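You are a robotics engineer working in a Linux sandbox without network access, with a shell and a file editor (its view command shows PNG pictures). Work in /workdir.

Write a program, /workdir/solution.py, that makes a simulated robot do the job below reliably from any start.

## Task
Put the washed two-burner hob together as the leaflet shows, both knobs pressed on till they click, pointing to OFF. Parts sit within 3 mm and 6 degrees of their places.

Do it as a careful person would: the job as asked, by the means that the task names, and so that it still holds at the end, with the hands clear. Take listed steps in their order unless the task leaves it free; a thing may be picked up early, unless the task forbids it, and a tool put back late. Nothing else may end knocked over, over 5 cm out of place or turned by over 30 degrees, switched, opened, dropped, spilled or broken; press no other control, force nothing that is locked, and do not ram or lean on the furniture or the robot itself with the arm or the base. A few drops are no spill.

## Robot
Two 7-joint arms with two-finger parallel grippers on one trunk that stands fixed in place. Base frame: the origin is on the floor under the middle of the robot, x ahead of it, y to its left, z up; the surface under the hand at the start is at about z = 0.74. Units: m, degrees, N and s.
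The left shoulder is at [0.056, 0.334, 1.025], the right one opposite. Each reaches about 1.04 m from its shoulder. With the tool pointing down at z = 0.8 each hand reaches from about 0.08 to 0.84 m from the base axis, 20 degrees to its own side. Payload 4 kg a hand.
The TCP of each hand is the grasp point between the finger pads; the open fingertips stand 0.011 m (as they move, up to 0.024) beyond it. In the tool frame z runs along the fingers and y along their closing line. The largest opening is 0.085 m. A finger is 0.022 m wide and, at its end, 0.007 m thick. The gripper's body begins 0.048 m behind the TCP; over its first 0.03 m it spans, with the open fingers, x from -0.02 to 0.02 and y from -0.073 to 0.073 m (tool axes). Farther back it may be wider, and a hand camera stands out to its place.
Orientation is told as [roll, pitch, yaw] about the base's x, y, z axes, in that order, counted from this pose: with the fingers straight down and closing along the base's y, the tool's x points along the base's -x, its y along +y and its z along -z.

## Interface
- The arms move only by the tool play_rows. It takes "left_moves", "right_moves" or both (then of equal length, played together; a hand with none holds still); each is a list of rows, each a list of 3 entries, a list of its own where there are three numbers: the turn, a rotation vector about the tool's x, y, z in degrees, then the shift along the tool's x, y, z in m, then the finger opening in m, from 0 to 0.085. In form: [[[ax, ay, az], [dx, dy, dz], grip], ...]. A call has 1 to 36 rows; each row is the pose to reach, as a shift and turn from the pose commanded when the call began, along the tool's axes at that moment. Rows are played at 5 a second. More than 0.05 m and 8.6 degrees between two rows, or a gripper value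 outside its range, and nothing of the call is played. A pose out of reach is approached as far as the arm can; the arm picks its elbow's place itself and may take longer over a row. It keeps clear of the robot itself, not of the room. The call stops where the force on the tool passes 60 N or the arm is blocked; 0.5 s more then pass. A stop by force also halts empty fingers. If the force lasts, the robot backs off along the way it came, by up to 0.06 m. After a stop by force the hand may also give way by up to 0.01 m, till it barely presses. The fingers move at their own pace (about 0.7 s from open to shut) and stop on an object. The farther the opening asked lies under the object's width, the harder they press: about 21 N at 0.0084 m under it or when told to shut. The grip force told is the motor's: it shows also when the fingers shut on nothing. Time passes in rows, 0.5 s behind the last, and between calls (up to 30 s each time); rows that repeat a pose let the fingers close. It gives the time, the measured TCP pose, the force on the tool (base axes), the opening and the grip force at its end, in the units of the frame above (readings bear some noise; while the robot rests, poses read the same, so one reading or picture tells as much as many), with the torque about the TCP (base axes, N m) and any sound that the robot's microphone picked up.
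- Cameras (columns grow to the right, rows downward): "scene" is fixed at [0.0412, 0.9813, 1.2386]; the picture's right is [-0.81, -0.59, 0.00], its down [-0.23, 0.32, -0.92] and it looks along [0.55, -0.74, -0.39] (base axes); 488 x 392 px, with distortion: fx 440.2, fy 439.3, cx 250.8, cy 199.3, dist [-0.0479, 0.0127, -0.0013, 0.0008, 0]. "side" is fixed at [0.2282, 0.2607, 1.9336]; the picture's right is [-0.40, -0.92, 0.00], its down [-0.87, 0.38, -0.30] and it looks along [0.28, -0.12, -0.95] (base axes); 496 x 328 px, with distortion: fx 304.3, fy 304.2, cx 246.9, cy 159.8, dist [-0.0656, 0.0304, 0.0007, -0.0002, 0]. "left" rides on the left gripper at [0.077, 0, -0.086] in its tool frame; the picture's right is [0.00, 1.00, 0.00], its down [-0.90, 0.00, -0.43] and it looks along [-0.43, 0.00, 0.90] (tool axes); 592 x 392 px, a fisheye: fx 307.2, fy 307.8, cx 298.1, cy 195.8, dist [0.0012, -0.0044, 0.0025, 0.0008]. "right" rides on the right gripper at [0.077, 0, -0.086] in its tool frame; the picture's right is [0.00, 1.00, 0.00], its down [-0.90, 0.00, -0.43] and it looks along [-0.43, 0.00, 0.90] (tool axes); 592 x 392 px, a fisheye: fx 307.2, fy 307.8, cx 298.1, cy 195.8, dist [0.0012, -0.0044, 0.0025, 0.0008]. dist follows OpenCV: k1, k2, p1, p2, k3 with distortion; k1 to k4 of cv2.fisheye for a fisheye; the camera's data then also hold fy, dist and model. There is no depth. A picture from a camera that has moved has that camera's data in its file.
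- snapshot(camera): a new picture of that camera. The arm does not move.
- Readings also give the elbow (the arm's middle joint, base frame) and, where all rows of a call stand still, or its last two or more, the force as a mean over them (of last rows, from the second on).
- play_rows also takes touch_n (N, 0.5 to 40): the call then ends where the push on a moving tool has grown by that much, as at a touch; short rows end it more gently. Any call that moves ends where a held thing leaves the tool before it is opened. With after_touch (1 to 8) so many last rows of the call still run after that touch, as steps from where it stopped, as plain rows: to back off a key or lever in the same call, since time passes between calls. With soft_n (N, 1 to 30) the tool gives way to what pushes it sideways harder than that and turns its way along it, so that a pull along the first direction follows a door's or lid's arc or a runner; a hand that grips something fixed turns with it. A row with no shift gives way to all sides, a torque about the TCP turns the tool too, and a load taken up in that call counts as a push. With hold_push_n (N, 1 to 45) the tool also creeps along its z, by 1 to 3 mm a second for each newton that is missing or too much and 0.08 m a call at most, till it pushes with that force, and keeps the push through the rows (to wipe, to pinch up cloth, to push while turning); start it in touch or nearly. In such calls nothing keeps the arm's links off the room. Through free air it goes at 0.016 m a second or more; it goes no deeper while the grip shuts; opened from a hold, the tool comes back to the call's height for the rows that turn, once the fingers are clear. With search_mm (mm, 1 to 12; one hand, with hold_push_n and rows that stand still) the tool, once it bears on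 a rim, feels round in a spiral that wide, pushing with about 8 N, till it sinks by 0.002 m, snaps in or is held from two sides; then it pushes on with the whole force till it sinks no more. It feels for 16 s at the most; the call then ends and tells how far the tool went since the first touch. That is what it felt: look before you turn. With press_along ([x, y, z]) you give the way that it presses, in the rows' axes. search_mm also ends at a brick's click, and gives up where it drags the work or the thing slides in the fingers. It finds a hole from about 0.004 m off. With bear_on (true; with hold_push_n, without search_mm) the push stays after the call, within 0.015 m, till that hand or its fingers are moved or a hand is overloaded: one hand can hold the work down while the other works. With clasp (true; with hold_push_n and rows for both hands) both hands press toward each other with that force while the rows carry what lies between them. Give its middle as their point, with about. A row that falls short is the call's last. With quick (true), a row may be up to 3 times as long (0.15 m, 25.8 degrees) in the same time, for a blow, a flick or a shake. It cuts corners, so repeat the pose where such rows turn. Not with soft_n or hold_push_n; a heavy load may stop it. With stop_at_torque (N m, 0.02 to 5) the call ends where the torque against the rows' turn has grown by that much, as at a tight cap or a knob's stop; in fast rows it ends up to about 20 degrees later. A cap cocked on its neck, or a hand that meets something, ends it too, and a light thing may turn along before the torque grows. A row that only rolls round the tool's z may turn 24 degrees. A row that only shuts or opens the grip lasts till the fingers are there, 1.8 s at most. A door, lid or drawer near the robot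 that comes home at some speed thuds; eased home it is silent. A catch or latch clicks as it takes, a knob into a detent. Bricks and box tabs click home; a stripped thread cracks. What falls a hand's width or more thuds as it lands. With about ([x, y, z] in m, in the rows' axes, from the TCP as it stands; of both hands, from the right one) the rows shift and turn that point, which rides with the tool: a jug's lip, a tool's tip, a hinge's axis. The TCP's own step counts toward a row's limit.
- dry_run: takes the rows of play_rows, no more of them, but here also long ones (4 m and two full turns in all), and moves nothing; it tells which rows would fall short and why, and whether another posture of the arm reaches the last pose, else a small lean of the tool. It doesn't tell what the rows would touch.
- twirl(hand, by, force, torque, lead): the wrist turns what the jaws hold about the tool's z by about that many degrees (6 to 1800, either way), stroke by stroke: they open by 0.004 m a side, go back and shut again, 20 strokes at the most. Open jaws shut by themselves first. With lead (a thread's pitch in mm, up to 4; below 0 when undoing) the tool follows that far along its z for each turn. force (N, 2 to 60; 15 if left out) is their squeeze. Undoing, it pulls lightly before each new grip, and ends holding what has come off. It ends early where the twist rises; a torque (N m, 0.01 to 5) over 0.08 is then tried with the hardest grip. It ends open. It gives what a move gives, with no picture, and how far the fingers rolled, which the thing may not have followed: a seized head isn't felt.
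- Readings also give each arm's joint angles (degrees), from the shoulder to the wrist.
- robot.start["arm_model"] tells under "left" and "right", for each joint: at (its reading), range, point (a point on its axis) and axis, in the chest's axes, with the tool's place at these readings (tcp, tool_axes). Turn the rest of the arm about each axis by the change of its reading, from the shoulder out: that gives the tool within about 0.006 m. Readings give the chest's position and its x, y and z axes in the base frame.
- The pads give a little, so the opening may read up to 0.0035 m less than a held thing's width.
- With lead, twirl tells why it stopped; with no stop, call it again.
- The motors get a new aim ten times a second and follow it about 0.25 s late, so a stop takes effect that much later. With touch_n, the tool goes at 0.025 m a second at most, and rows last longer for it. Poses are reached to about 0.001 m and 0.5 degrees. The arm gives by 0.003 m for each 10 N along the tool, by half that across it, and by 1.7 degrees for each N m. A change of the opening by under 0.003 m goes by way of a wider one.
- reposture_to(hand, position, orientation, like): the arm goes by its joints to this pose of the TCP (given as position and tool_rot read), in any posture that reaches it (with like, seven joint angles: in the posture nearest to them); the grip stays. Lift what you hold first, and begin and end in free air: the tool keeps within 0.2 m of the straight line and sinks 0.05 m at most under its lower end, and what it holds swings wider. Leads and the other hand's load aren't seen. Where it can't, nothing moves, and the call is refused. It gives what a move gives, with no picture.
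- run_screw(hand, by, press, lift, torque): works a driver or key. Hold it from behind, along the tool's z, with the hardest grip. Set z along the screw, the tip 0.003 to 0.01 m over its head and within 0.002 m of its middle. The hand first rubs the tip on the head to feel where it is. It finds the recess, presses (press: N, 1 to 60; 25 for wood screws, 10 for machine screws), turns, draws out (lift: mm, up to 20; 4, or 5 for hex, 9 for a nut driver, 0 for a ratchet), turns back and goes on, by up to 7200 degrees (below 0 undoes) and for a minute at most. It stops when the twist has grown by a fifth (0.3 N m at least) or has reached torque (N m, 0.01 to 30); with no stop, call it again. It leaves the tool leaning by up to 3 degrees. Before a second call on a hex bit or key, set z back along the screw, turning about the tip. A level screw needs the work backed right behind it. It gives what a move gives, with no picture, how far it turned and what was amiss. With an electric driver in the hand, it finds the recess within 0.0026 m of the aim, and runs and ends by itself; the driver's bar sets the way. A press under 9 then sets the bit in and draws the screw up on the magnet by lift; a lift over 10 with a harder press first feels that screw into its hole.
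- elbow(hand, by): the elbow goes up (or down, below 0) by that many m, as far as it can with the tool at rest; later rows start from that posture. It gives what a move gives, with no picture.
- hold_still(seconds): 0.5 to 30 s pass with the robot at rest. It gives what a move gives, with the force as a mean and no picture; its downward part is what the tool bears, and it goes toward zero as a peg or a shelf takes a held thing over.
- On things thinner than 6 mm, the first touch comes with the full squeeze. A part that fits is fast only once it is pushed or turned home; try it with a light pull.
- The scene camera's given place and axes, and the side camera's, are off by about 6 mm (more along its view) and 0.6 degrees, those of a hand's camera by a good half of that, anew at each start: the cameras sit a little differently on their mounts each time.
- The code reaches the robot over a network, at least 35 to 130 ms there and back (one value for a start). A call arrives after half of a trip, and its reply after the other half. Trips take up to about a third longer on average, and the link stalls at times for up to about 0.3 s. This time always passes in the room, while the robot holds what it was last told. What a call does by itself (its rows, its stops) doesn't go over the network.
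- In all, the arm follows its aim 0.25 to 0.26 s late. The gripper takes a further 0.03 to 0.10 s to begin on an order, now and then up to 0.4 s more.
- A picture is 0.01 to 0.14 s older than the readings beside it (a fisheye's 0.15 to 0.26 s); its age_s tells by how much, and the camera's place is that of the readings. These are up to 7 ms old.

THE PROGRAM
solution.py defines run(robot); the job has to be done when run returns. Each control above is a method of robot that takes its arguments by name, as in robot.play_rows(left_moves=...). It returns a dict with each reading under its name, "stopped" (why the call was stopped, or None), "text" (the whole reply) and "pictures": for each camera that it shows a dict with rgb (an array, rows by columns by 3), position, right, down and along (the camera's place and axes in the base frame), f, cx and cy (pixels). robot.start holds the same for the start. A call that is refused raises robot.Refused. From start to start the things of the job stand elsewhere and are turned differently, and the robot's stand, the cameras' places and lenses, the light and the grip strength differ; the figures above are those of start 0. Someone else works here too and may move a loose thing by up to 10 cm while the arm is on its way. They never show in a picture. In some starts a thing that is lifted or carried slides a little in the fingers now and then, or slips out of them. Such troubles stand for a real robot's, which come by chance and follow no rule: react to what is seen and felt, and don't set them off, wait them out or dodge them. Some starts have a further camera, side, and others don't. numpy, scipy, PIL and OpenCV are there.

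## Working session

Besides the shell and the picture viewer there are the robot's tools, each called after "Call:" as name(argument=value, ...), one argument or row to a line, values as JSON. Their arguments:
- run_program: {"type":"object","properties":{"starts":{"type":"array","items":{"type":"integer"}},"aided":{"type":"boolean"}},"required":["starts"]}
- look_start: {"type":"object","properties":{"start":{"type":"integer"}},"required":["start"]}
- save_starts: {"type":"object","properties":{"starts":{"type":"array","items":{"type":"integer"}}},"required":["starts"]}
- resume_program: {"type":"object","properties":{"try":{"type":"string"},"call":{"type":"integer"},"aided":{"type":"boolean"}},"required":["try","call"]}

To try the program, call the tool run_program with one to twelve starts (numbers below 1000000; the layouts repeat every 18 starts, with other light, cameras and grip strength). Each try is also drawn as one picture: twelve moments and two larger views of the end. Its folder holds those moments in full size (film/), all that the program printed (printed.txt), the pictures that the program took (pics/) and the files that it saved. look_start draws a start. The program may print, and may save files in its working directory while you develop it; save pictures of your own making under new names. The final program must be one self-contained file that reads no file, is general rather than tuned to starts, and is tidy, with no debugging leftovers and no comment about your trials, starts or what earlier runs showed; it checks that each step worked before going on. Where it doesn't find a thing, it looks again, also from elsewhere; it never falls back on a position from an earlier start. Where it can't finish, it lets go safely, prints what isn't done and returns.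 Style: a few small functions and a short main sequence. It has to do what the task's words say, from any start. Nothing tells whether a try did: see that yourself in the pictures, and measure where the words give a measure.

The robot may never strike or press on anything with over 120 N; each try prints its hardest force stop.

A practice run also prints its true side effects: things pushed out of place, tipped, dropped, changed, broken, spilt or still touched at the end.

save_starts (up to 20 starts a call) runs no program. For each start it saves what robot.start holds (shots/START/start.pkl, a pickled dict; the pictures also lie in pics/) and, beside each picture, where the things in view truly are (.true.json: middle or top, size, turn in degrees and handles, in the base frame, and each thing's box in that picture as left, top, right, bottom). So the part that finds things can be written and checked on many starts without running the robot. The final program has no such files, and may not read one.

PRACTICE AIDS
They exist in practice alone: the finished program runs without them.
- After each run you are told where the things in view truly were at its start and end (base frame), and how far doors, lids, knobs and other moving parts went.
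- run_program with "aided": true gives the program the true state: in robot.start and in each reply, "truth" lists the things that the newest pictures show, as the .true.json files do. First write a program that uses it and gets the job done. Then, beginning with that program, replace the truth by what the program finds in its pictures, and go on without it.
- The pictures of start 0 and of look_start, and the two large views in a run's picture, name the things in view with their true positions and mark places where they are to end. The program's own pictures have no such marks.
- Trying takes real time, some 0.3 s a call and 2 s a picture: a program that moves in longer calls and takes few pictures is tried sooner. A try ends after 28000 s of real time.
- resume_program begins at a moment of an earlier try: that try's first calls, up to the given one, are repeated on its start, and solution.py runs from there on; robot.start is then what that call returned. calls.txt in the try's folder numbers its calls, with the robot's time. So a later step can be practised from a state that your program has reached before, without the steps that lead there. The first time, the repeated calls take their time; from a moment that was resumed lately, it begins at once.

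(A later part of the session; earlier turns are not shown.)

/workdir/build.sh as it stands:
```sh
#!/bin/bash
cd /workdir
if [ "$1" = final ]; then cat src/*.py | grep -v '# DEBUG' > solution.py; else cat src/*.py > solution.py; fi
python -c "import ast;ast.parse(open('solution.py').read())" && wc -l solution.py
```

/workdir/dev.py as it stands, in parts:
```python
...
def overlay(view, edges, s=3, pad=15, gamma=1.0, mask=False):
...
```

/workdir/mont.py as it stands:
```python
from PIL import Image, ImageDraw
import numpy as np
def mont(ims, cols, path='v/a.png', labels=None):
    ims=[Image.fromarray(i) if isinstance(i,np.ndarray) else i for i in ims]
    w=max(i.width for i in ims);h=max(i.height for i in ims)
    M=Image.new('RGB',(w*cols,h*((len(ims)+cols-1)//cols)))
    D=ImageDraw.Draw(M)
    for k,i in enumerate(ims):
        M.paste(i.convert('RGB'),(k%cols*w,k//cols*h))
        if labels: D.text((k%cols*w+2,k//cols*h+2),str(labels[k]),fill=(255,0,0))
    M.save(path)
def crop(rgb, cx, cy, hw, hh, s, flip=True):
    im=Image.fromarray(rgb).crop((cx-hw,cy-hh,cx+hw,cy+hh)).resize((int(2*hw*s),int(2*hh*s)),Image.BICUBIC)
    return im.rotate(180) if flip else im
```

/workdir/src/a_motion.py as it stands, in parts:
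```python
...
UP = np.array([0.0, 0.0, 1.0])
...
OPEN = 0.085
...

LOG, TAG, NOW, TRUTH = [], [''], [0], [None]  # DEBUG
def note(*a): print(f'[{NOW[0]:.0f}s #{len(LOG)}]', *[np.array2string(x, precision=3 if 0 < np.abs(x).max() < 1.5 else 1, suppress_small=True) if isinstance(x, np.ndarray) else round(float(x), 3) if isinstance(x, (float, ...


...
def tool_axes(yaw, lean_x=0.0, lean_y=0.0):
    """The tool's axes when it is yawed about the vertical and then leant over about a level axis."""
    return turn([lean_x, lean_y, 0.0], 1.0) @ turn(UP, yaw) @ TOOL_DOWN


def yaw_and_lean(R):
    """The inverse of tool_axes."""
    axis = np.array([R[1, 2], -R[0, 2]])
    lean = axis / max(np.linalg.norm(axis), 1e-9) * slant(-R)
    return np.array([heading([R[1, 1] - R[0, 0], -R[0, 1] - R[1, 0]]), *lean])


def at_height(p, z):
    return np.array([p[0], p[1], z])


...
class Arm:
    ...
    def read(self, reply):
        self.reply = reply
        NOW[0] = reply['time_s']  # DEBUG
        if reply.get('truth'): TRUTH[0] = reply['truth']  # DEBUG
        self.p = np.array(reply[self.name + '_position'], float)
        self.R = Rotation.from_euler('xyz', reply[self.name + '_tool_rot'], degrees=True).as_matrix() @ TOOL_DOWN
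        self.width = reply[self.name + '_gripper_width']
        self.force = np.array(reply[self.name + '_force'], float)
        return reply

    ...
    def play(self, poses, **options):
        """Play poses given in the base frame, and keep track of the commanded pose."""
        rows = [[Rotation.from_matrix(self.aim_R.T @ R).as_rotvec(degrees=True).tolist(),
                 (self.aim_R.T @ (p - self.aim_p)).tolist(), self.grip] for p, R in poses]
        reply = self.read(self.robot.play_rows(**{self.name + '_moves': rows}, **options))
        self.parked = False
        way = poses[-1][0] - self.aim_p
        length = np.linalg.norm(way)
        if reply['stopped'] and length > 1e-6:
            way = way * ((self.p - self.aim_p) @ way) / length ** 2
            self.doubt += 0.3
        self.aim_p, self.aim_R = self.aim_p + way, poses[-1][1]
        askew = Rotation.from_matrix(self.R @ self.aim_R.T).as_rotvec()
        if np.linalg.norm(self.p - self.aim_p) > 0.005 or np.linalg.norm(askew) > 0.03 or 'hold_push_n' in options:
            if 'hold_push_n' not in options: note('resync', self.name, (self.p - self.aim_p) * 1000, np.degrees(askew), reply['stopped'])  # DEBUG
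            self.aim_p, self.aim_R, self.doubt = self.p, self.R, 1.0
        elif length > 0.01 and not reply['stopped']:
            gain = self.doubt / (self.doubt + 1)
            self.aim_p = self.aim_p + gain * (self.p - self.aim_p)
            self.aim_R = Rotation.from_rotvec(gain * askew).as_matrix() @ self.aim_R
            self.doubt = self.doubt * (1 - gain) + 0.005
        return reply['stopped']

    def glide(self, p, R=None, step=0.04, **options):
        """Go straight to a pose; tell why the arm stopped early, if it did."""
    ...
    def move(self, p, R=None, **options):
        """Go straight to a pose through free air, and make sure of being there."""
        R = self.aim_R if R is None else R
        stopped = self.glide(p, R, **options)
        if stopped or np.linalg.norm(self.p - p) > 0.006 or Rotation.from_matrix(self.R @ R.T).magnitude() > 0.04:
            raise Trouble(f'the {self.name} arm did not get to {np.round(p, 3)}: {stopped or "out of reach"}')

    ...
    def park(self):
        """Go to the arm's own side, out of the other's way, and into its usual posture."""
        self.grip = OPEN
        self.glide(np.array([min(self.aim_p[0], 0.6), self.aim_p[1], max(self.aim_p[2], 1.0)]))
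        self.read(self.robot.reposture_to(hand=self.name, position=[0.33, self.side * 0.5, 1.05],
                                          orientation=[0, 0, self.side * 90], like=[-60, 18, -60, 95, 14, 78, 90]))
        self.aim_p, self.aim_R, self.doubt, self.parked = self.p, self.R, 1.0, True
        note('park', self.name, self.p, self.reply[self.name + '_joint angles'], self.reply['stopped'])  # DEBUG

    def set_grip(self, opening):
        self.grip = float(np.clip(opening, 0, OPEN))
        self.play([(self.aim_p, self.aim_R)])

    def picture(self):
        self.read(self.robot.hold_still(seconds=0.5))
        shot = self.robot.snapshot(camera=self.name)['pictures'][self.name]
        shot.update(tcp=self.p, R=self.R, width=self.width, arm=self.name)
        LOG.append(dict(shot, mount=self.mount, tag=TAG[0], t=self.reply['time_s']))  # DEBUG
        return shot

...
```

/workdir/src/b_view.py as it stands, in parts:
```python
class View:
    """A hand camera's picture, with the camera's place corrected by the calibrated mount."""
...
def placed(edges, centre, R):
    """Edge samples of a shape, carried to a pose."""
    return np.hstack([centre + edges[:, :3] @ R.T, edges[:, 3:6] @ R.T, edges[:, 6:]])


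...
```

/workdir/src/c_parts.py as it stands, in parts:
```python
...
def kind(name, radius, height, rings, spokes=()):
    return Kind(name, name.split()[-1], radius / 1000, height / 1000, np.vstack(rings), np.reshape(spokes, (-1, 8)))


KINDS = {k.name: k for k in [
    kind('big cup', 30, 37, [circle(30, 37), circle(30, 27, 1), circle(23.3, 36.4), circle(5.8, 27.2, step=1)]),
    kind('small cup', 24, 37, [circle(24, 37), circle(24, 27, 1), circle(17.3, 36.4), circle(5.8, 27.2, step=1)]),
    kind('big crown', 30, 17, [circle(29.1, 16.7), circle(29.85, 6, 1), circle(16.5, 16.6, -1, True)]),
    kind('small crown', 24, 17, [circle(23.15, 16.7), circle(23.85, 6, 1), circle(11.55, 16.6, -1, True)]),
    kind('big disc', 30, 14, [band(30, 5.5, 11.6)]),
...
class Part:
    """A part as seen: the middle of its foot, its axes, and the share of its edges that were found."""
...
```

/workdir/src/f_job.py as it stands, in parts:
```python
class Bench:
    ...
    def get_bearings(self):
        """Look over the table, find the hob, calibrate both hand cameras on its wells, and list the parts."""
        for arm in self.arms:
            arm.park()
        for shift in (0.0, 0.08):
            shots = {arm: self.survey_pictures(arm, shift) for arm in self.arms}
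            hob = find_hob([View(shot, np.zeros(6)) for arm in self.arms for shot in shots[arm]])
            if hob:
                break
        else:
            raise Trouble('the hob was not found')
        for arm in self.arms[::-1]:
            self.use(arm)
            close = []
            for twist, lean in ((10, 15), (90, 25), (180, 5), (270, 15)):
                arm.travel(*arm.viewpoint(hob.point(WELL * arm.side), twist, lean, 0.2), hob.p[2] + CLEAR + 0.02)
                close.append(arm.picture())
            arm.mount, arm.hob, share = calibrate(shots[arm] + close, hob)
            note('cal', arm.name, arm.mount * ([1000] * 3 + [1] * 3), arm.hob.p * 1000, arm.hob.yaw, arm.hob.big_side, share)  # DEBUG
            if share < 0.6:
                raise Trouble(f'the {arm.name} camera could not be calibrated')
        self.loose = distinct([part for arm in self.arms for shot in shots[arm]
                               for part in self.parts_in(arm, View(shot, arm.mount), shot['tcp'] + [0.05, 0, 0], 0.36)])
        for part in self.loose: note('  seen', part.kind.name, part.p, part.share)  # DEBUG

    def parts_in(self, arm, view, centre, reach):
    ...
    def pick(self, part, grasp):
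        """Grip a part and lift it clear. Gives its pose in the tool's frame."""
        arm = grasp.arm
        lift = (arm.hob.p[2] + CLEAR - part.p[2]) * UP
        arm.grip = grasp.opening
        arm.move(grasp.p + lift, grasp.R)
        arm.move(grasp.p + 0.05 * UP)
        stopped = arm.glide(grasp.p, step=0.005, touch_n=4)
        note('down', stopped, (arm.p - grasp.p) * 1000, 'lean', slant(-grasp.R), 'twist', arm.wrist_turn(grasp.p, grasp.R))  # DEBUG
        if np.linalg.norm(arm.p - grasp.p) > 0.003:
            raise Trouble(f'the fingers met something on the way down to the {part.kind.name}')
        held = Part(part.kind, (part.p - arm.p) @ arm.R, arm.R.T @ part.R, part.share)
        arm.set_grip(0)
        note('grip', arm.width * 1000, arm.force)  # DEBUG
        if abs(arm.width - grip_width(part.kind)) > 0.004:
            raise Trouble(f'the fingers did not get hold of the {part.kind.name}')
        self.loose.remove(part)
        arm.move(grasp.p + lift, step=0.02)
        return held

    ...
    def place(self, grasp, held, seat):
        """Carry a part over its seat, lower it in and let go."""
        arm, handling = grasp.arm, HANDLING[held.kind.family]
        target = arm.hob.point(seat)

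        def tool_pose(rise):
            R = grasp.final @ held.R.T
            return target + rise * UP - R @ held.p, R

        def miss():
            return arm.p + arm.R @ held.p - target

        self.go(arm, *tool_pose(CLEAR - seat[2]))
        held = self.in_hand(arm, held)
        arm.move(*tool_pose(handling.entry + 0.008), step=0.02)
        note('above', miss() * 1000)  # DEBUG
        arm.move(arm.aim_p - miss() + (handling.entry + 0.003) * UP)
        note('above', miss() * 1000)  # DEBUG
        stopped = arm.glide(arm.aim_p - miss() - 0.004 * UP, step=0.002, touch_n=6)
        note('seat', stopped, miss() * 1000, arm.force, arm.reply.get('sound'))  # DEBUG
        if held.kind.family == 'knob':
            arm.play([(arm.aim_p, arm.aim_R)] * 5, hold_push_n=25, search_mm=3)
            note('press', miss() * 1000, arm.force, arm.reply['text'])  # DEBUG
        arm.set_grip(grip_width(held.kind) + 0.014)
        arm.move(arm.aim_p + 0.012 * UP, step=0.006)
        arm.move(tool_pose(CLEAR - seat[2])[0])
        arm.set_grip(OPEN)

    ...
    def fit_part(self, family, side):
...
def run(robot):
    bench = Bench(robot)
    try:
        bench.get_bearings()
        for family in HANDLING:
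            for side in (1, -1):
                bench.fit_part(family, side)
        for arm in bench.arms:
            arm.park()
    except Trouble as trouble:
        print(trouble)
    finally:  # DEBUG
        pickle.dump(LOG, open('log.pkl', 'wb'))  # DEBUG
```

Call:
run_program(
  starts=[2],
  aided=true,
)

```text
start 2: the program ran to its end; ended at 79 s after 45 calls; force stops 0; side effects: none; picture: runs/010_start2/film.png
truly, at the start (base frame, m): big burner cup middle [0.421, 0.312, 0.758], turned -75.0 degrees; spill dish middle [0.56, 0.514, 0.746], turned 72.0 degrees; big flame crown middle [0.399, -0.05, 0.748], turned -82.0 degrees; big burner disc middle [0.381, 0.408, 0.747], turned -59.0 degrees; pot rest middle [0.783, 0.463, 0.763], turned -81.0 degrees; small burner cup middle [0.371, -0.169, 0.758], turned 13.0 degrees; spill dish middle [0.535, -0.326, 0.746], turned -90.0 degrees; small flame crown middle [0.403, 0.165, 0.748], turned -93.0 degrees; small burner disc middle [0.4, -0.267, 0.747], turned -130.0 degrees; pot rest middle [0.745, -0.351, 0.763], turned 47.0 degrees; control knob middle [0.376, 0.039, 0.751], turned 101.0 degrees; control knob middle [0.436, 0.039, 0.751], turned 30.0 degrees; two-burner hob middle [0.621, 0.073, 0.779], turned -90.0 degrees
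truly, at the end (base frame, m): big burner cup middle [0.421, 0.312, 0.758], turned -75.0 degrees; spill dish middle [0.56, 0.514, 0.746], turned 72.0 degrees; big flame crown middle [0.399, -0.05, 0.748], turned -82.0 degrees; big burner disc middle [0.381, 0.408, 0.747], turned -59.0 degrees; pot rest middle [0.783, 0.463, 0.763], turned -81.0 degrees; small burner cup middle [0.371, -0.169, 0.758], turned 13.0 degrees; spill dish middle [0.535, -0.326, 0.746], turned -90.0 degrees; small flame crown middle [0.403, 0.165, 0.748], turned -93.0 degrees; small burner disc middle [0.4, -0.267, 0.747], turned -130.0 degrees; pot rest middle [0.745, -0.351, 0.763], turned 47.0 degrees; control knob middle [0.376, 0.039, 0.751], turned 101.0 degrees; control knob middle [0.436, 0.039, 0.751], turned 30.0 degrees; two-burner hob middle [0.621, 0.073, 0.779], turned -90.0 degrees; hob leaflet middle [0.919, 0.029, 0.873], turned -90.0 degrees
[6s #0] park left [0.329 0.5   1.05 ] [-85.0, 6.3, -57.5, 102.3, 5.8, 74.4, 116.3] None
[10s #0] park right [ 0.33 -0.5   1.05] [-85.9, 6.7, -58.6, 102.1, 5.8, 74.5, 116.1] None
[29s #4] park left [0.33 0.5  1.05] [-84.1, 6.6, -56.7, 102.0, 5.7, 74.8, 116.2] None
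[38s #6] resync right [-4.2 -0.  -3.3] [-0.03   0.082  0.099] None
[62s #12] cal right [ 2.7  1.3  3.3  0.1 -0.4 -0. ] [641.3  72.2 806. ] 0.022 1 0.931
[75s #12] park right [ 0.33 -0.5   1.05] [-85.9, 6.6, -58.3, 102.2, 5.7, 74.3, 116.2] None
[79s #12] resync left [3.5 4.2 2.6] [ 0.149 -0.338  0.431] None
the left arm did not get to [0.629 0.215 0.909]: out of reach
```

```bash
cd /workdir && cut -c1-330 runs/010_start2/calls.txt | sed -n '1,3p;18,26p;42,46p'; ls runs/010_start2 runs/010_start2/pics | head -30
```

```text
1 0.8 s play_rows
2 5.6 s reposture_to
3 6.4 s play_rows
18 28.9 s reposture_to
19 31.6 s play_rows
20 32.8 s hold_still
21 32.9 s snapshot
22 34.9 s play_rows
23 36.0 s hold_still
24 36.1 s snapshot
25 38.5 s play_rows
26 39.6 s hold_still
42 62.4 s snapshot
43 64.1 s play_rows
44 75.2 s reposture_to
45 79.2 s play_rows
runs/010_start2:
calls.txt
film
film.png
log.pkl
pics
printed.txt
solution.py

runs/010_start2/pics:
000_left.json
000_left.png
000_right.json
000_right.png
000_scene.json
000_scene.png
000_side.json
000_side.png
009_left.json
009_left.png
012_left.json
012_left.png
016_left.json
016_left.png
019_left.json
019_left.png
026_right.json
026_right.png
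029_right.json
029_right.png
```

```bash
cd /workdir && cat > t11.py <<'E'
exec(open('dev.py').read())
L=pickle.load(open('runs/010_start2/log.pkl','rb'))
np.set_printoptions(precision=4)
for s in L: print(s['arm'],s['t'],s['tcp'],yaw_and_lean(s['R']).round(2))
S=pickle.load(open('shots/2/start.pkl','rb'))
print(S['arm_model']['right'])
E
python t11.py
```

```text
left 14.0 [0.4211 0.4504 1.0499] [20.3  -0.22  0.02]
left 17.3 [0.6793 0.4518 1.0502] [ 20.19   0.14 -12.1 ]
left 20.7 [0.6816 0.1507 1.0514] [ 20.19   0.14 -12.1 ]
left 24.0 [0.4201 0.1307 1.0494] [20.2  -0.19 -0.07]
right 32.8 [ 0.4203 -0.4498  1.0485] [-20.2   -0.03  -0.09]
right 36.0 [ 0.6799 -0.451   1.0498] [-20.23  -0.36 -11.81]
right 39.6 [ 0.6756 -0.15    1.0469] [-20.    -0.16 -11.98]
right 43.0 [ 0.4238 -0.1298  1.0498] [-20.2   -0.01  -0.32]
right 48.4 [ 0.6337 -0.0671  0.9131] [ 15.15   6.39 -13.5 ]
right 52.5 [ 0.609  -0.0926  0.9011] [-64.72  10.81 -22.65]
right 57.0 [ 0.619  -0.07    0.9094] [-154.7     2.22   -4.7 ]
right 62.2 [ 0.6117 -0.0588  0.9054] [115.17   6.52 -13.4 ]
{'at': [-19.03, 31.32, -55.41, 84.21, 25.95, 78.03, 142.2], 'range': [[-175.0, 175.0], [-126.0, 126.0], [-175.0, 175.0], [2.0, 145.0], [-175.0, 175.0], [-117.0, 117.0], [-175.0, 175.0]], 'point': [[0.06, -0.33, -0.1284], [0.0582, -0.3351, 0.0], [0.1596, -0.3768, 0.1797], [0.2599, -0.4076, 0.3622], [0.4179, -0.2776, 0.3216], [0.4996, -0.2139, 0.2997], [0.4996, -0.2138, 0.1322]], 'axis': [[0.0, 0.0, 1.0], [0.3261, 0.9453, 0.0], [-0.4915, 0.1695, -0.8542], [-0.4797, 0.766, 0.428], [-0.7727, -0.5999, 0.2075], [-0.6133, 0.7899, -0.0001], [-0.0001, 0.0001, 1.0]], 'slides': [False, False, False, False, False, False, False], 'tcp': [0.4996, -0.2138, -0.0098], 'tool_axes': [[-1.0, -0.0004, -0.0001], [-0.0004, 1.0, -0.0001], [0.0001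, -0.0001, -1.0]]}
```

```bash
cd /workdir && python - <<'E'
s=open('/workdir/src/a_motion.py').read()
s=s.replace('''        self.read(self.robot.reposture_to(hand=self.name, position=[0.33, self.side * 0.5, 1.05],
                                          orientation=[0, 0, self.side * 90], like=[-60, 18, -60, 95, 14, 78, 90]))
        self.aim_p, self.aim_R, self.doubt, self.parked = self.p, self.R, 1.0, True
''','''        self.aim_p, self.aim_R = np.array([0.33, self.side * 0.5, 1.05]), tool_axes(self.side * 90)
        self.read(self.robot.reposture_to(hand=self.name, position=self.aim_p.tolist(),
                                          orientation=[0, 0, self.side * 90], like=[-80, 8, -58, 102, 6, 74, 112]))
        self.doubt, self.parked = 0.0, True
''')
s=s.replace('''        if np.linalg.norm(self.p - self.aim_p) > 0.005 or''','''        ERR.append((self.name, reply['time_s'], length, bool(reply['stopped']), self.p, self.p - self.aim_p, np.degrees(askew), reply[self.name + '_joint angles']))  # DEBUG
        if np.linalg.norm(self.p - self.aim_p) > 0.008 or''')
s=s.replace("elif length > 0.01 and not reply['stopped']:","elif length > 0.01 and not reply['stopped'] and 0:")
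s=s.replace("np.linalg.norm(self.p - p) > 0.006 or","np.linalg.norm(self.p - p) > 0.008 or")
s=s.replace("LOG, TAG, NOW, TRUTH = [], [''], [0], [None]","LOG, ERR, TAG, NOW, TRUTH = [], [], [''], [0], [None]")
open('/workdir/src/a_motion.py','w').write(s)
s=open('/workdir/src/f_job.py').read()
s=s.replace("pickle.dump(LOG, open('log.pkl', 'wb'))","pickle.dump(LOG, open('log.pkl', 'wb')); pickle.dump(ERR, open('err.pkl', 'wb'))")
open('/workdir/src/f_job.py','w').write(s)
E
./build.sh
```

```text
826 solution.py
```

Call:
run_program(
  starts=[2],
  aided=true,
)

```text
start 2: the program ran to its end; ended at 203 s after 117 calls; force stops 0; side effects: none; picture: runs/011_start2/film.png
truly, at the start (base frame, m): big burner cup middle [0.421, 0.312, 0.758], turned -75.0 degrees; spill dish middle [0.56, 0.514, 0.746], turned 72.0 degrees; big flame crown middle [0.399, -0.05, 0.748], turned -82.0 degrees; big burner disc middle [0.381, 0.408, 0.747], turned -59.0 degrees; pot rest middle [0.783, 0.463, 0.763], turned -81.0 degrees; small burner cup middle [0.371, -0.169, 0.758], turned 13.0 degrees; spill dish middle [0.535, -0.326, 0.746], turned -90.0 degrees; small flame crown middle [0.403, 0.165, 0.748], turned -93.0 degrees; small burner disc middle [0.4, -0.267, 0.747], turned -130.0 degrees; pot rest middle [0.745, -0.351, 0.763], turned 47.0 degrees; control knob middle [0.376, 0.039, 0.751], turned 101.0 degrees; control knob middle [0.436, 0.039, 0.751], turned 30.0 degrees; two-burner hob middle [0.621, 0.073, 0.779], turned -90.0 degrees
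truly, at the end (base frame, m): big burner cup middle [0.641, 0.207, 0.794], turned -90.0 degrees; spill dish middle [0.649, 0.22, 0.818], turned 43.0 degrees; big flame crown middle [0.399, -0.05, 0.748], turned -82.0 degrees; big burner disc middle [0.381, 0.408, 0.747], turned -59.0 degrees; pot rest middle [0.783, 0.463, 0.763], turned -81.0 degrees; small burner cup middle [0.641, -0.063, 0.794], turned 13.0 degrees; spill dish middle [0.535, -0.326, 0.746], turned -90.0 degrees; small flame crown middle [0.403, 0.165, 0.748], turned -93.0 degrees; small burner disc middle [0.4, -0.267, 0.747], turned -130.0 degrees; pot rest middle [0.745, -0.351, 0.763], turned 47.0 degrees; control knob middle [0.376, 0.039, 0.751], turned 101.0 degrees; control knob middle [0.436, 0.039, 0.751], turned 30.0 degrees; two-burner hob middle [0.621, 0.073, 0.779], turned -90.0 degrees; hob leaflet middle [0.919, 0.029, 0.873], turned -90.0 degrees
 [0.376 0.038 0.74 ] 0.978
[95s #16]   seen small cup [ 0.371 -0.17   0.74 ] 0.96
[95s #16]   seen dish [0.563 0.515 0.738] 0.92
[95s #16]   seen rest [0.783 0.463 0.739] 0.905
[95s #16]   seen knob [0.438 0.04  0.739] 0.902
[95s #16]   seen big cup [0.422 0.313 0.739] 0.9
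[95s #16]   seen rest [ 0.746 -0.352  0.74 ] 0.881
[95s #16]   seen big crown [ 0.399 -0.051  0.741] 0.879
[95s #16]   seen dish [ 0.536 -0.328  0.74 ] 0.859
[95s #16] ===== big cup 1
[114s #17] look big cup left [0.422 0.313 0.739] [('big disc', 1.0, 104), ('small crown', 0.93, 147), ('big cup', 0.87, 1)]
[120s #17] down None [-0.413 -0.786 -0.256] lean 0.006 twist 198.72
[121s #17] grip 59.9 [0.6 0.1 0.1]
[127s #18] in hand [-0.203  0.578 -0.434] [-0.06   0.425 -0.001] 0.824 w 59.9
[129s #18] above [-0.4 -2.  19.3]
[130s #18] above [ 0.9 -0.  15.5]
[132s #18] seat stopped in row 6 (left hand): the force on the tool changed by as much as was asked; the commanded pose now lies on the row's line, as far along as the tool got [ 0.1  0.2 10. ] [-0.1 -1.2 -1.2] None
[137s #19] check [-0.267 -0.547  0.098] [ 0.136  0.25  -0.   ] 0.811
[137s #19]    truth {'name': 'big burner cup', 'centre': [0.641, 0.207, 0.794], 'size': [0.06, 0.06, 0.037], 'yaw': -90.0, 'tilt': 0, 'foot_top_z': [0.776, 0.813]}
[137s #19] ===== small cup -1
[146s #19] park left [0.33 0.5  1.05] [-80.6, 5.4, -51.8, 102.4, 4.2, 74.2, 117.7] None
[151s #20] look small cup right [ 0.371 -0.17   0.74 ] [('small disc', 1.0, 102), ('big crown', 0.95, 122), ('small cup', 0.93, 1), ('dish', 0.89, 227)]
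[158s #20] down None [-0.438  0.858 -0.396] lean 0.008 twist 58.131
[159s #20] grip 47.7 [ 0.6 -0.3  0.4]
[165s #21] in hand [0.785 0.192 1.412] [ 0.185  0.373 -0.001] 0.692 w 47.7
[167s #21] above [-0.4  1.1 18.7]
[168s #21] above [-0.8  0.5 15.1]
[170s #21] seat None [-0.291 -0.493  0.262] [-1.8  0.7  4.1] None
[176s #22] check [-0.523 -0.343  0.851] [-0.536  0.341 -0.   ] 0.918
[176s #22]    truth {'name': 'small burner cup', 'centre': [0.641, -0.063, 0.794], 'size': [0.048, 0.048, 0.037], 'yaw': 13.0, 'tilt': 0, 'foot_top_z': [0.776, 0.813]}
[176s #22] ===== dish 1
[183s #22] park right [ 0.33  -0.5    1.049] [-79.3, 5.4, -50.5, 102.5, 4.3, 74.2, 117.7] None
[189s #23] look dish left [0.563 0.515 0.738] [('dish', 0.85, 1)]
[195s #23] down None [ 0.337  0.814 -0.002] lean 0.06 twist 59.154
[196s #23] grip 16.5 [ 0.1 -0.4  0.3]
[203s #24] in hand [ 1.155 -1.097  0.22 ] [ 3.2  1.4 -0. ] 0.376 w 0.0
the dish is not seen in the fingers
```

```bash
cd /workdir && cat > t11.py <<'E'
exec(open('dev.py').read())
E=pickle.load(open(sys.argv[1]+'/err.pkl','rb'))
np.set_printoptions(precision=1)
for n,t,l,st,p,e,a,q in E:
    if l>0.02: print(n[0],t,round(l*1000),'S' if st else '',(p*100).round(),e*1000,a.round(2))
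E
python t11.py runs/011_start2; tail -12 runs/011_start2/calls.txt; python - <<'E'
exec(open('/workdir/dev.py').read())
L=pickle.load(open('/workdir/runs/011_start2/log.pkl','rb'))
mont([L[i]['rgb'] for i in (17,18,20,21,22,23)],3,'/workdir/v/a.png')
E
```

```text
l 12.6 103  [ 42.  45. 105.] [ 0.  -0.1 -0.4] [ 0.   0.  -0.1]
l 16.6 260  [ 68.  45. 105.] [-1.1  1.4 -0.1] [-0.   0.2  0.2]
l 20.0 300  [ 68.  15. 105.] [ 0.5  1.5 -0.1] [0.2 0.2 0.3]
l 24.0 261  [ 42.  13. 105.] [ 0.3  0.1 -0.1] [-0.1  0.1  0.1]
r 32.6 103  [ 42. -45. 105.] [ 0.3 -0.1 -0.8] [0.2 0.1 0.1]
r 36.6 260  [ 68. -45. 105.] [ 0. -1.  0.] [ 0.1  0.1 -0.1]
r 40.8 300  [ 68. -15. 105.] [-3.4 -1.2 -2.6] [ 0.1  0.1 -0.1]
r 44.8 261  [ 42. -13. 105.] [ 0.   0.2 -2.5] [-0.1  0.1 -0.2]
r 49.1 261  [63. -7. 91.] [1.1 2.1 0.8] [-0.2  0.   0.1]
r 53.3 35  [61. -9. 90.] [1.1 0.9 1.4] [-0.1  0.1  0.1]
r 57.7 26  [62. -7. 91.] [-0.4  1.3 -0.4] [-0.1 -0.1 -0.1]
r 65.9 95  [ 60.  -6. 100.] [-0.4  0.4  1.5] [-0.1 -0.2  0.1]
l 81.0 437  [63. 22. 91.] [1.2 3.1 1.3] [ 0.1 -0.  -0.2]
l 85.0 35  [60. 23. 90.] [ 0.   1.2 -0.8] [ 0.1 -0.  -0.1]
l 89.5 26  [62. 22. 91.] [-0.8  1.5  1. ] [-0.2 -0.1 -0.1]
l 111.8 220  [42. 31. 91.] [2.1 1.2 0.3] [0.1 0.  0. ]
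l 116.7 71  [42. 32. 83.] [-1.2  2.2  1.2] [ 0.1  0.1 -0.2]
l 119.5 50  [42. 31. 78.] [-0.4 -0.8 -0.3] [ 0.1  0.1 -0.2]
l 123.5 121  [42. 31. 90.] [ 1.3  0.  -0.3] [ 0.1  0.  -0.2]
l 125.5 243  [64. 21. 90.] [ 0.8  0.7 -2.6] [ 0.2  0.2 -0.1]
l 129.0 65  [64. 21. 84.] [-0.5 -2.  -0.7] [ 0.  -0.1  0. ]
l 134.8 63  [64. 21. 90.] [-1.6 -0.1  1.4] [-0.2 -0.1  0. ]
l 138.4 108  [ 60.  21. 100.] [-2.  -0.3 -0.6] [ 0.  -0.  -0.1]
r 148.3 347  [ 37. -17.  95.] [-1.4  3.7 -0.6] [-0.3  0.3  0.3]
r 149.5 44  [ 37. -17.  90.] [-1.5  2.8 -0.9] [-0.1  0.2  0.2]
r 154.7 70  [ 37. -17.  84.] [-1.4  1.9  1. ] [-0.1  0.2 -0.1]
r 157.5 50  [ 37. -17.  79.] [-0.4  0.9 -0.4] [-0.1  0.2 -0.1]
r 161.0 120  [ 37. -17.  91.] [ 1.1 -0.   0.9] [-0.1  0.1 -0.1]
r 163.3 291  [64. -6. 90.] [-1.2 -1.3 -3. ] [-0.1 -0.1 -0.1]
r 167.0 64  [64. -6. 84.] [-0.1  1.1 -1.3] [ 0.1  0.3 -0.2]
r 174.1 76  [64. -6. 91.] [-0.1  2.7  1.4] [ 0.2  0.3 -0.2]
r 177.9 102  [ 60.  -6. 100.] [-0.8 -0.   1.4] [ 0.2  0.2 -0.2]
l 185.8 316  [63. 50. 95.] [-2.6 -0.6  1. ] [ 0.2 -0.1  0.1]
l 187.6 58  [63. 49. 89.] [-2.8 -2.6  0.7] [ 0.2 -0.1  0.1]
l 192.2 70  [63. 50. 82.] [-1.9  0.1 -1.8] [ 0.2 -0.   0.2]
l 195.1 50  [63. 50. 77.] [ 0.3  0.8 -0. ] [0.3 0.1 0.2]
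l 198.3 120  [63. 50. 89.] [0.  0.4 1.7] [-0.2 -0.1  0.2]
l 200.7 342  [69. 16. 89.] [ 0.5 -0.8 -3.2] [ 0.2 -0.1  0.1]
106 187.6 s play_rows
107 188.7 s hold_still
108 188.8 s snapshot
109 191.2 s play_rows
110 192.2 s play_rows
111 195.1 s play_rows
112 196.3 s play_rows
113 198.3 s play_rows
114 200.7 s play_rows
115 201.5 s play_rows
116 202.6 s hold_still
117 202.7 s snapshot
```

View /workdir/v/a.png

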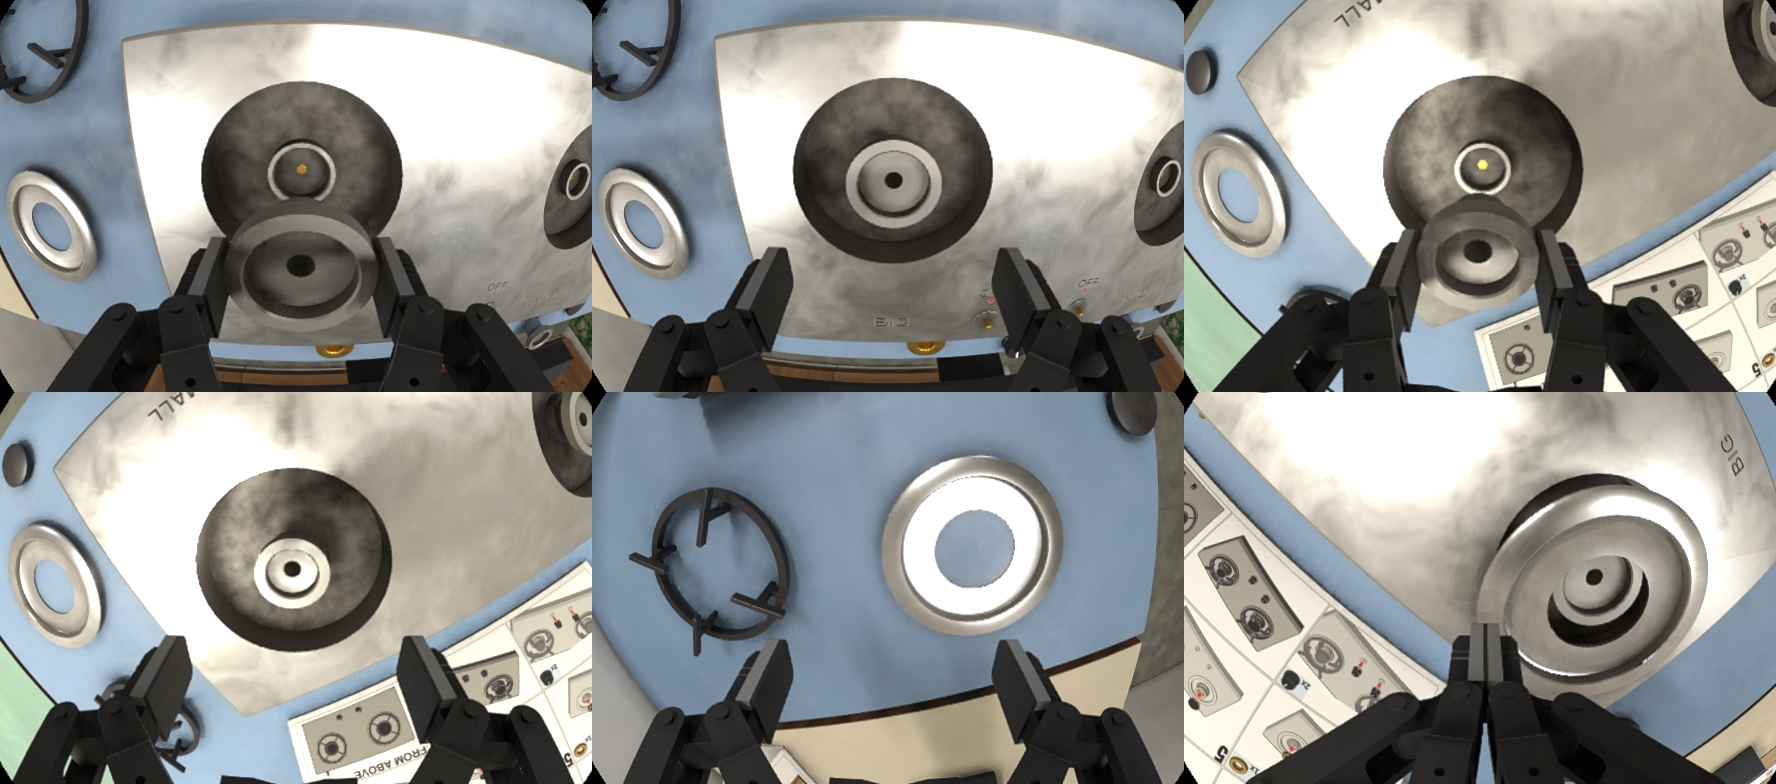

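```bash
cd /workdir && cat > ov.py <<'E'
exec(open('dev.py').read())
# usage: ov.py run idx...
L=pickle.load(open(sys.argv[1]+'/log.pkl','rb'))
ims=[];labs=[]
for i in sys.argv[2:]:
    s=L[int(i)-1]; v=View(s,s['mount'])
    if 'part' in s:
        n,p,R=s['part']; ims.append(overlay(v,placed(KINDS[n].edges,p,R),s=440,pad=14,gamma=0.7))
    else: ims.append(cv2.resize(s['rgb'],None,fx=0.74,fy=0.74,interpolation=cv2.INTER_AREA))
    labs.append(f"{i} {s['tag']}")
mont(ims,min(4,len(ims)),labels=labs)
E
python ov.py runs/011_start2 18 21 22 20
```

```text
(no output)
```

View /workdir/v/a.png

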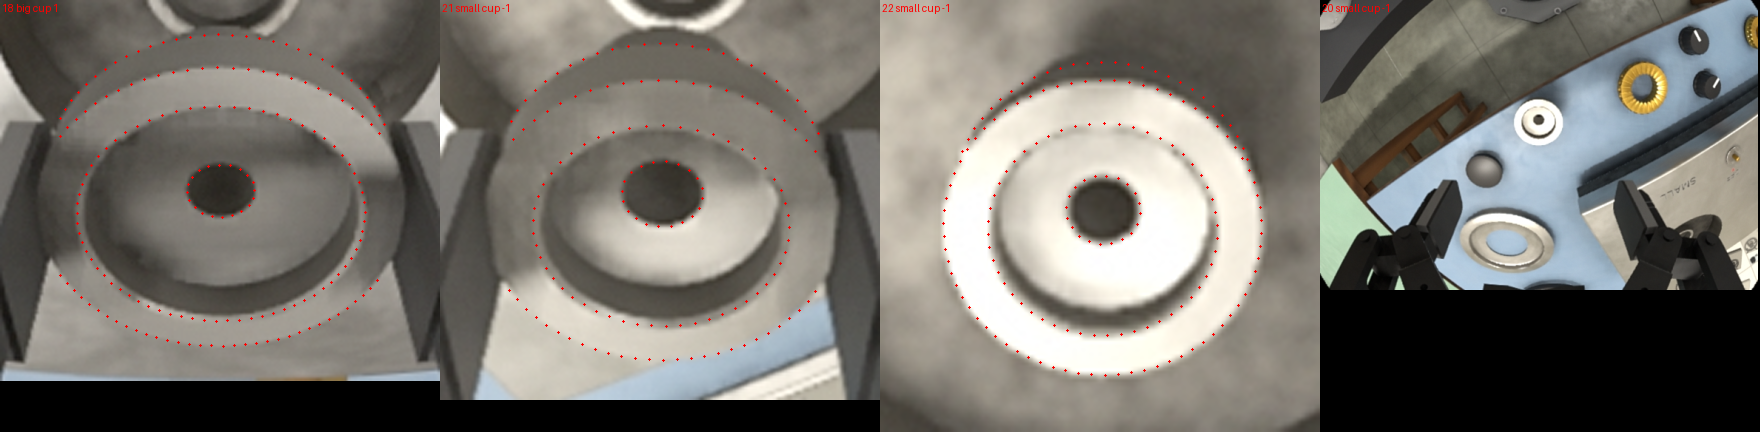

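```bash
cd /workdir && python - <<'E'
s=open('/workdir/src/f_job.py').read()
s=s.replace('''                bench.fit_part(family, side)
''','''                try:
                    bench.fit_part(family, side)
                except Trouble as trouble:
                    note('TROUBLE', trouble)
                    for arm in bench.arms:
                        if not arm.parked:
                            arm.set_grip(OPEN); arm.glide(at_height(arm.aim_p, 0.95)); arm.picture()
''')
s=s.replace('''        arm.move(*tool_pose(handling.entry + 0.008), step=0.02)
        note('above', miss() * 1000)  # DEBUG
        arm.move(arm.aim_p - miss() + (handling.entry + 0.003) * UP)
        note('above', miss() * 1000)  # DEBUG
''','''        arm.move(*tool_pose(handling.entry + 0.01), step=0.015)
        for rise in (0.006, 0.003):
            note('above', miss() * 1000)  # DEBUG
            arm.move(arm.aim_p - miss() + (handling.entry + rise) * UP, step=0.002)
        note('above', miss() * 1000)  # DEBUG
''')
s=s.replace('''        note('seat', stopped, miss() * 1000, arm.force, arm.reply.get('sound'))  # DEBUG
        if held.kind.family == 'knob':
            arm.play([(arm.aim_p, arm.aim_R)] * 5, hold_push_n=25, search_mm=3)
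            note('press', miss() * 1000, arm.force, arm.reply['text'])  # DEBUG
''','''        note('seat', bool(stopped), miss() * 1000, arm.force, arm.reply.get('sound'))  # DEBUG
        if held.kind.family == 'knob' or miss()[2] > 0.0045:
            arm.play([(arm.aim_p, arm.aim_R)] * 3, hold_push_n=25 if held.kind.family == 'knob' else 10, search_mm=3, press_along=(-UP @ arm.aim_R).tolist())
            note('press', miss() * 1000, arm.force, arm.reply['stopped'], {k: v for k, v in arm.reply.items() if not k.startswith(('left', 'right', 'chest', 'truth', 'text', 'pictures'))})  # DEBUG
''')
s=s.replace("        for part in self.loose: note('  seen', part.kind.name, part.p, part.share)  # DEBUG\n","        note('seen', len(self.loose), sorted((round(float(part.share), 2), part.kind.name) for part in self.loose)[:3])  # DEBUG\n")
s=s.replace('''        held = Part(part.kind, (part.p - arm.p) @ arm.R, arm.R.T @ part.R, part.share)
        arm.set_grip(0)
''','''        arm.set_grip(0)
        held = Part(part.kind, (part.p - arm.p) @ arm.R, arm.R.T @ part.R, part.share)
        held.p[1] = ((part.p - grasp.p) @ grasp.R)[1]
''')
open('/workdir/src/f_job.py','w').write(s)
s=open('/workdir/src/a_motion.py').read()
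s=s.replace("        note('park', self.name, self.p, self.reply[self.name + '_joint angles'], self.reply['stopped'])  # DEBUG\n","")
s=s.replace("        self.parked = False\n        way =","        if reply['stopped'] and 'touch_n' not in options: note('STOP', reply['stopped'])  # DEBUG\n        self.parked = False\n        way =")
s=s.replace("        NOW[0] = reply['time_s']  # DEBUG\n","        NOW[0] = reply['time_s']  # DEBUG\n        if reply.get('sound') or reply.get('sounds'): note('SOUND', reply.get('sound'), reply.get('sounds'))  # DEBUG\n")
open('/workdir/src/a_motion.py','w').write(s)
E
./build.sh
```

```text
835 solution.py
```

Call:
run_program(
  starts=[2],
  aided=true,
)

```text
start 2: the program ran to its end; ended at 535 s after 317 calls; force stops 0; side effects: none; picture: runs/012_start2/film.png
truly, at the start (base frame, m): big burner cup middle [0.421, 0.312, 0.758], turned -75.0 degrees; spill dish middle [0.56, 0.514, 0.746], turned 72.0 degrees; big flame crown middle [0.399, -0.05, 0.748], turned -82.0 degrees; big burner disc middle [0.381, 0.408, 0.747], turned -59.0 degrees; pot rest middle [0.783, 0.463, 0.763], turned -81.0 degrees; small burner cup middle [0.371, -0.169, 0.758], turned 13.0 degrees; spill dish middle [0.535, -0.326, 0.746], turned -90.0 degrees; small flame crown middle [0.403, 0.165, 0.748], turned -93.0 degrees; small burner disc middle [0.4, -0.267, 0.747], turned -130.0 degrees; pot rest middle [0.745, -0.351, 0.763], turned 47.0 degrees; control knob middle [0.376, 0.039, 0.751], turned 101.0 degrees; control knob middle [0.436, 0.039, 0.751], turned 30.0 degrees; two-burner hob middle [0.621, 0.073, 0.779], turned -90.0 degrees
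truly, at the end (base frame, m): big burner cup middle [0.43, 0.245, 0.758], turned -79.0 degrees; spill dish middle [0.64, 0.208, 0.802], turned 38.0 degrees; big flame crown middle [0.64, 0.211, 0.797], turned -51.0 degrees; big burner disc middle [0.64, 0.205, 0.81], turned -90.0 degrees; pot rest middle [0.641, 0.208, 0.824], turned -90.0 degrees; small burner cup middle [0.642, -0.063, 0.794], turned 13.0 degrees; spill dish middle [0.537, -0.312, 0.746], turned -77.0 degrees; small flame crown middle [0.641, -0.063, 0.815], turned -122.0 degrees; small burner disc middle [0.4, -0.267, 0.747], turned -130.0 degrees; pot rest middle [0.642, -0.062, 0.821], turned 90.0 degrees; control knob middle [0.507, 0.023, 0.819], turned -90.0 degrees; control knob middle [0.507, 0.123, 0.819], turned -93.0 degrees
  0.2 -0.1]
[462s #46] in hand [-3.  -0.7  0.8] [ 0.041  1.07  -0.928] 0.919 w 32.5
[464s #46] above [ 0.2  0.  21. ]
[465s #46] above [ 0.6  0.1 15.9]
[466s #46] above [-0.5 -0.4 13.1]
[469s #46] seat True [ 0.104  0.586 -0.696] [ 0.7 -0.3  0. ] None
[482s #46] STOP stopped in row 3 (left hand): it sank and bears again, or is held from two sides; the commanded pose is now the measured one
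[482s #46] press [ 0.4  1.  -2.1] [-0.3  0.5  0.5] stopped in row 3 (left hand): it sank and bears again, or is held from two sides; the commanded pose is now the measured one {'stopped': 'stopped in row 3 (left hand): it sank and bears again, or is held from two sides; the commanded pose is now the measured one', 'time_s': 481.8, 'the left tool went since the first touch': [0.0001, 0.0, -0.0015], 'stopped in row 3 (left hand)': 'it sank and bears again, or is held from two sides; the commanded pose is now the measured one'}
[487s #47] check [ 0.058  0.276 -1.094] [-1.024  0.437 -0.573] 0.967
[487s #47]    truth {'name': 'control knob', 'centre': [0.507, 0.123, 0.819], 'size': [0.034, 0.034, 0.022], 'yaw': -93.0, 'tilt': 0, 'foot_top_z': [0.808, 0.83]}
[487s #47] ===== knob -1
[491s #48] look knob left [0.378 0.039 0.739] [('knob', 0.93, 0)]
[497s #48] down None [-0.5  1.9 -1.4] lean 0.002 twist 83.923
[498s #48] grip 32.6 [ 0.  -0.1 -0.3]
[509s #49] in hand [2.5 0.5 1. ] [ 0.811  1.218 -1.48 ] 0.821 w 32.6
[510s #49] above [-0.7  1.9 17.1]
[511s #49] above [-0.2 -1.2 16.6]
[512s #49] above [ 0.9 -0.1 13.6]
[515s #49] seat True [ 0.2 -0.5  6.3] [-0.9 -0.1 -0.1] None
[517s #49] STOP stopped in row 3 (left hand): it sank and bears again, or is held from two sides; the commanded pose is now the measured one
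[517s #49] press [-0.3   -0.579 -1.363] [-0.2  0.6  0.7] stopped in row 3 (left hand): it sank and bears again, or is held from two sides; the commanded pose is now the measured one {'stopped': 'stopped in row 3 (left hand): it sank and bears again, or is held from two sides; the commanded pose is now the measured one', 'time_s': 516.8, 'the left tool went since the first touch': [-0.0007, 0.0, -0.0008], 'heard': 'snap', 'stopped in row 3 (left hand)': 'it sank and bears again, or is held from two sides; the commanded pose is now the measured one'}
[522s #50] check [-0.3 -0.5 -1.6] [ 0.698 -0.769 -0.156] 0.901
[522s #50]    truth {'name': 'control knob', 'centre': [0.507, 0.023, 0.819], 'size': [0.034, 0.034, 0.022], 'yaw': -90.0, 'tilt': 0, 'foot_top_z': [0.808, 0.83]}
```

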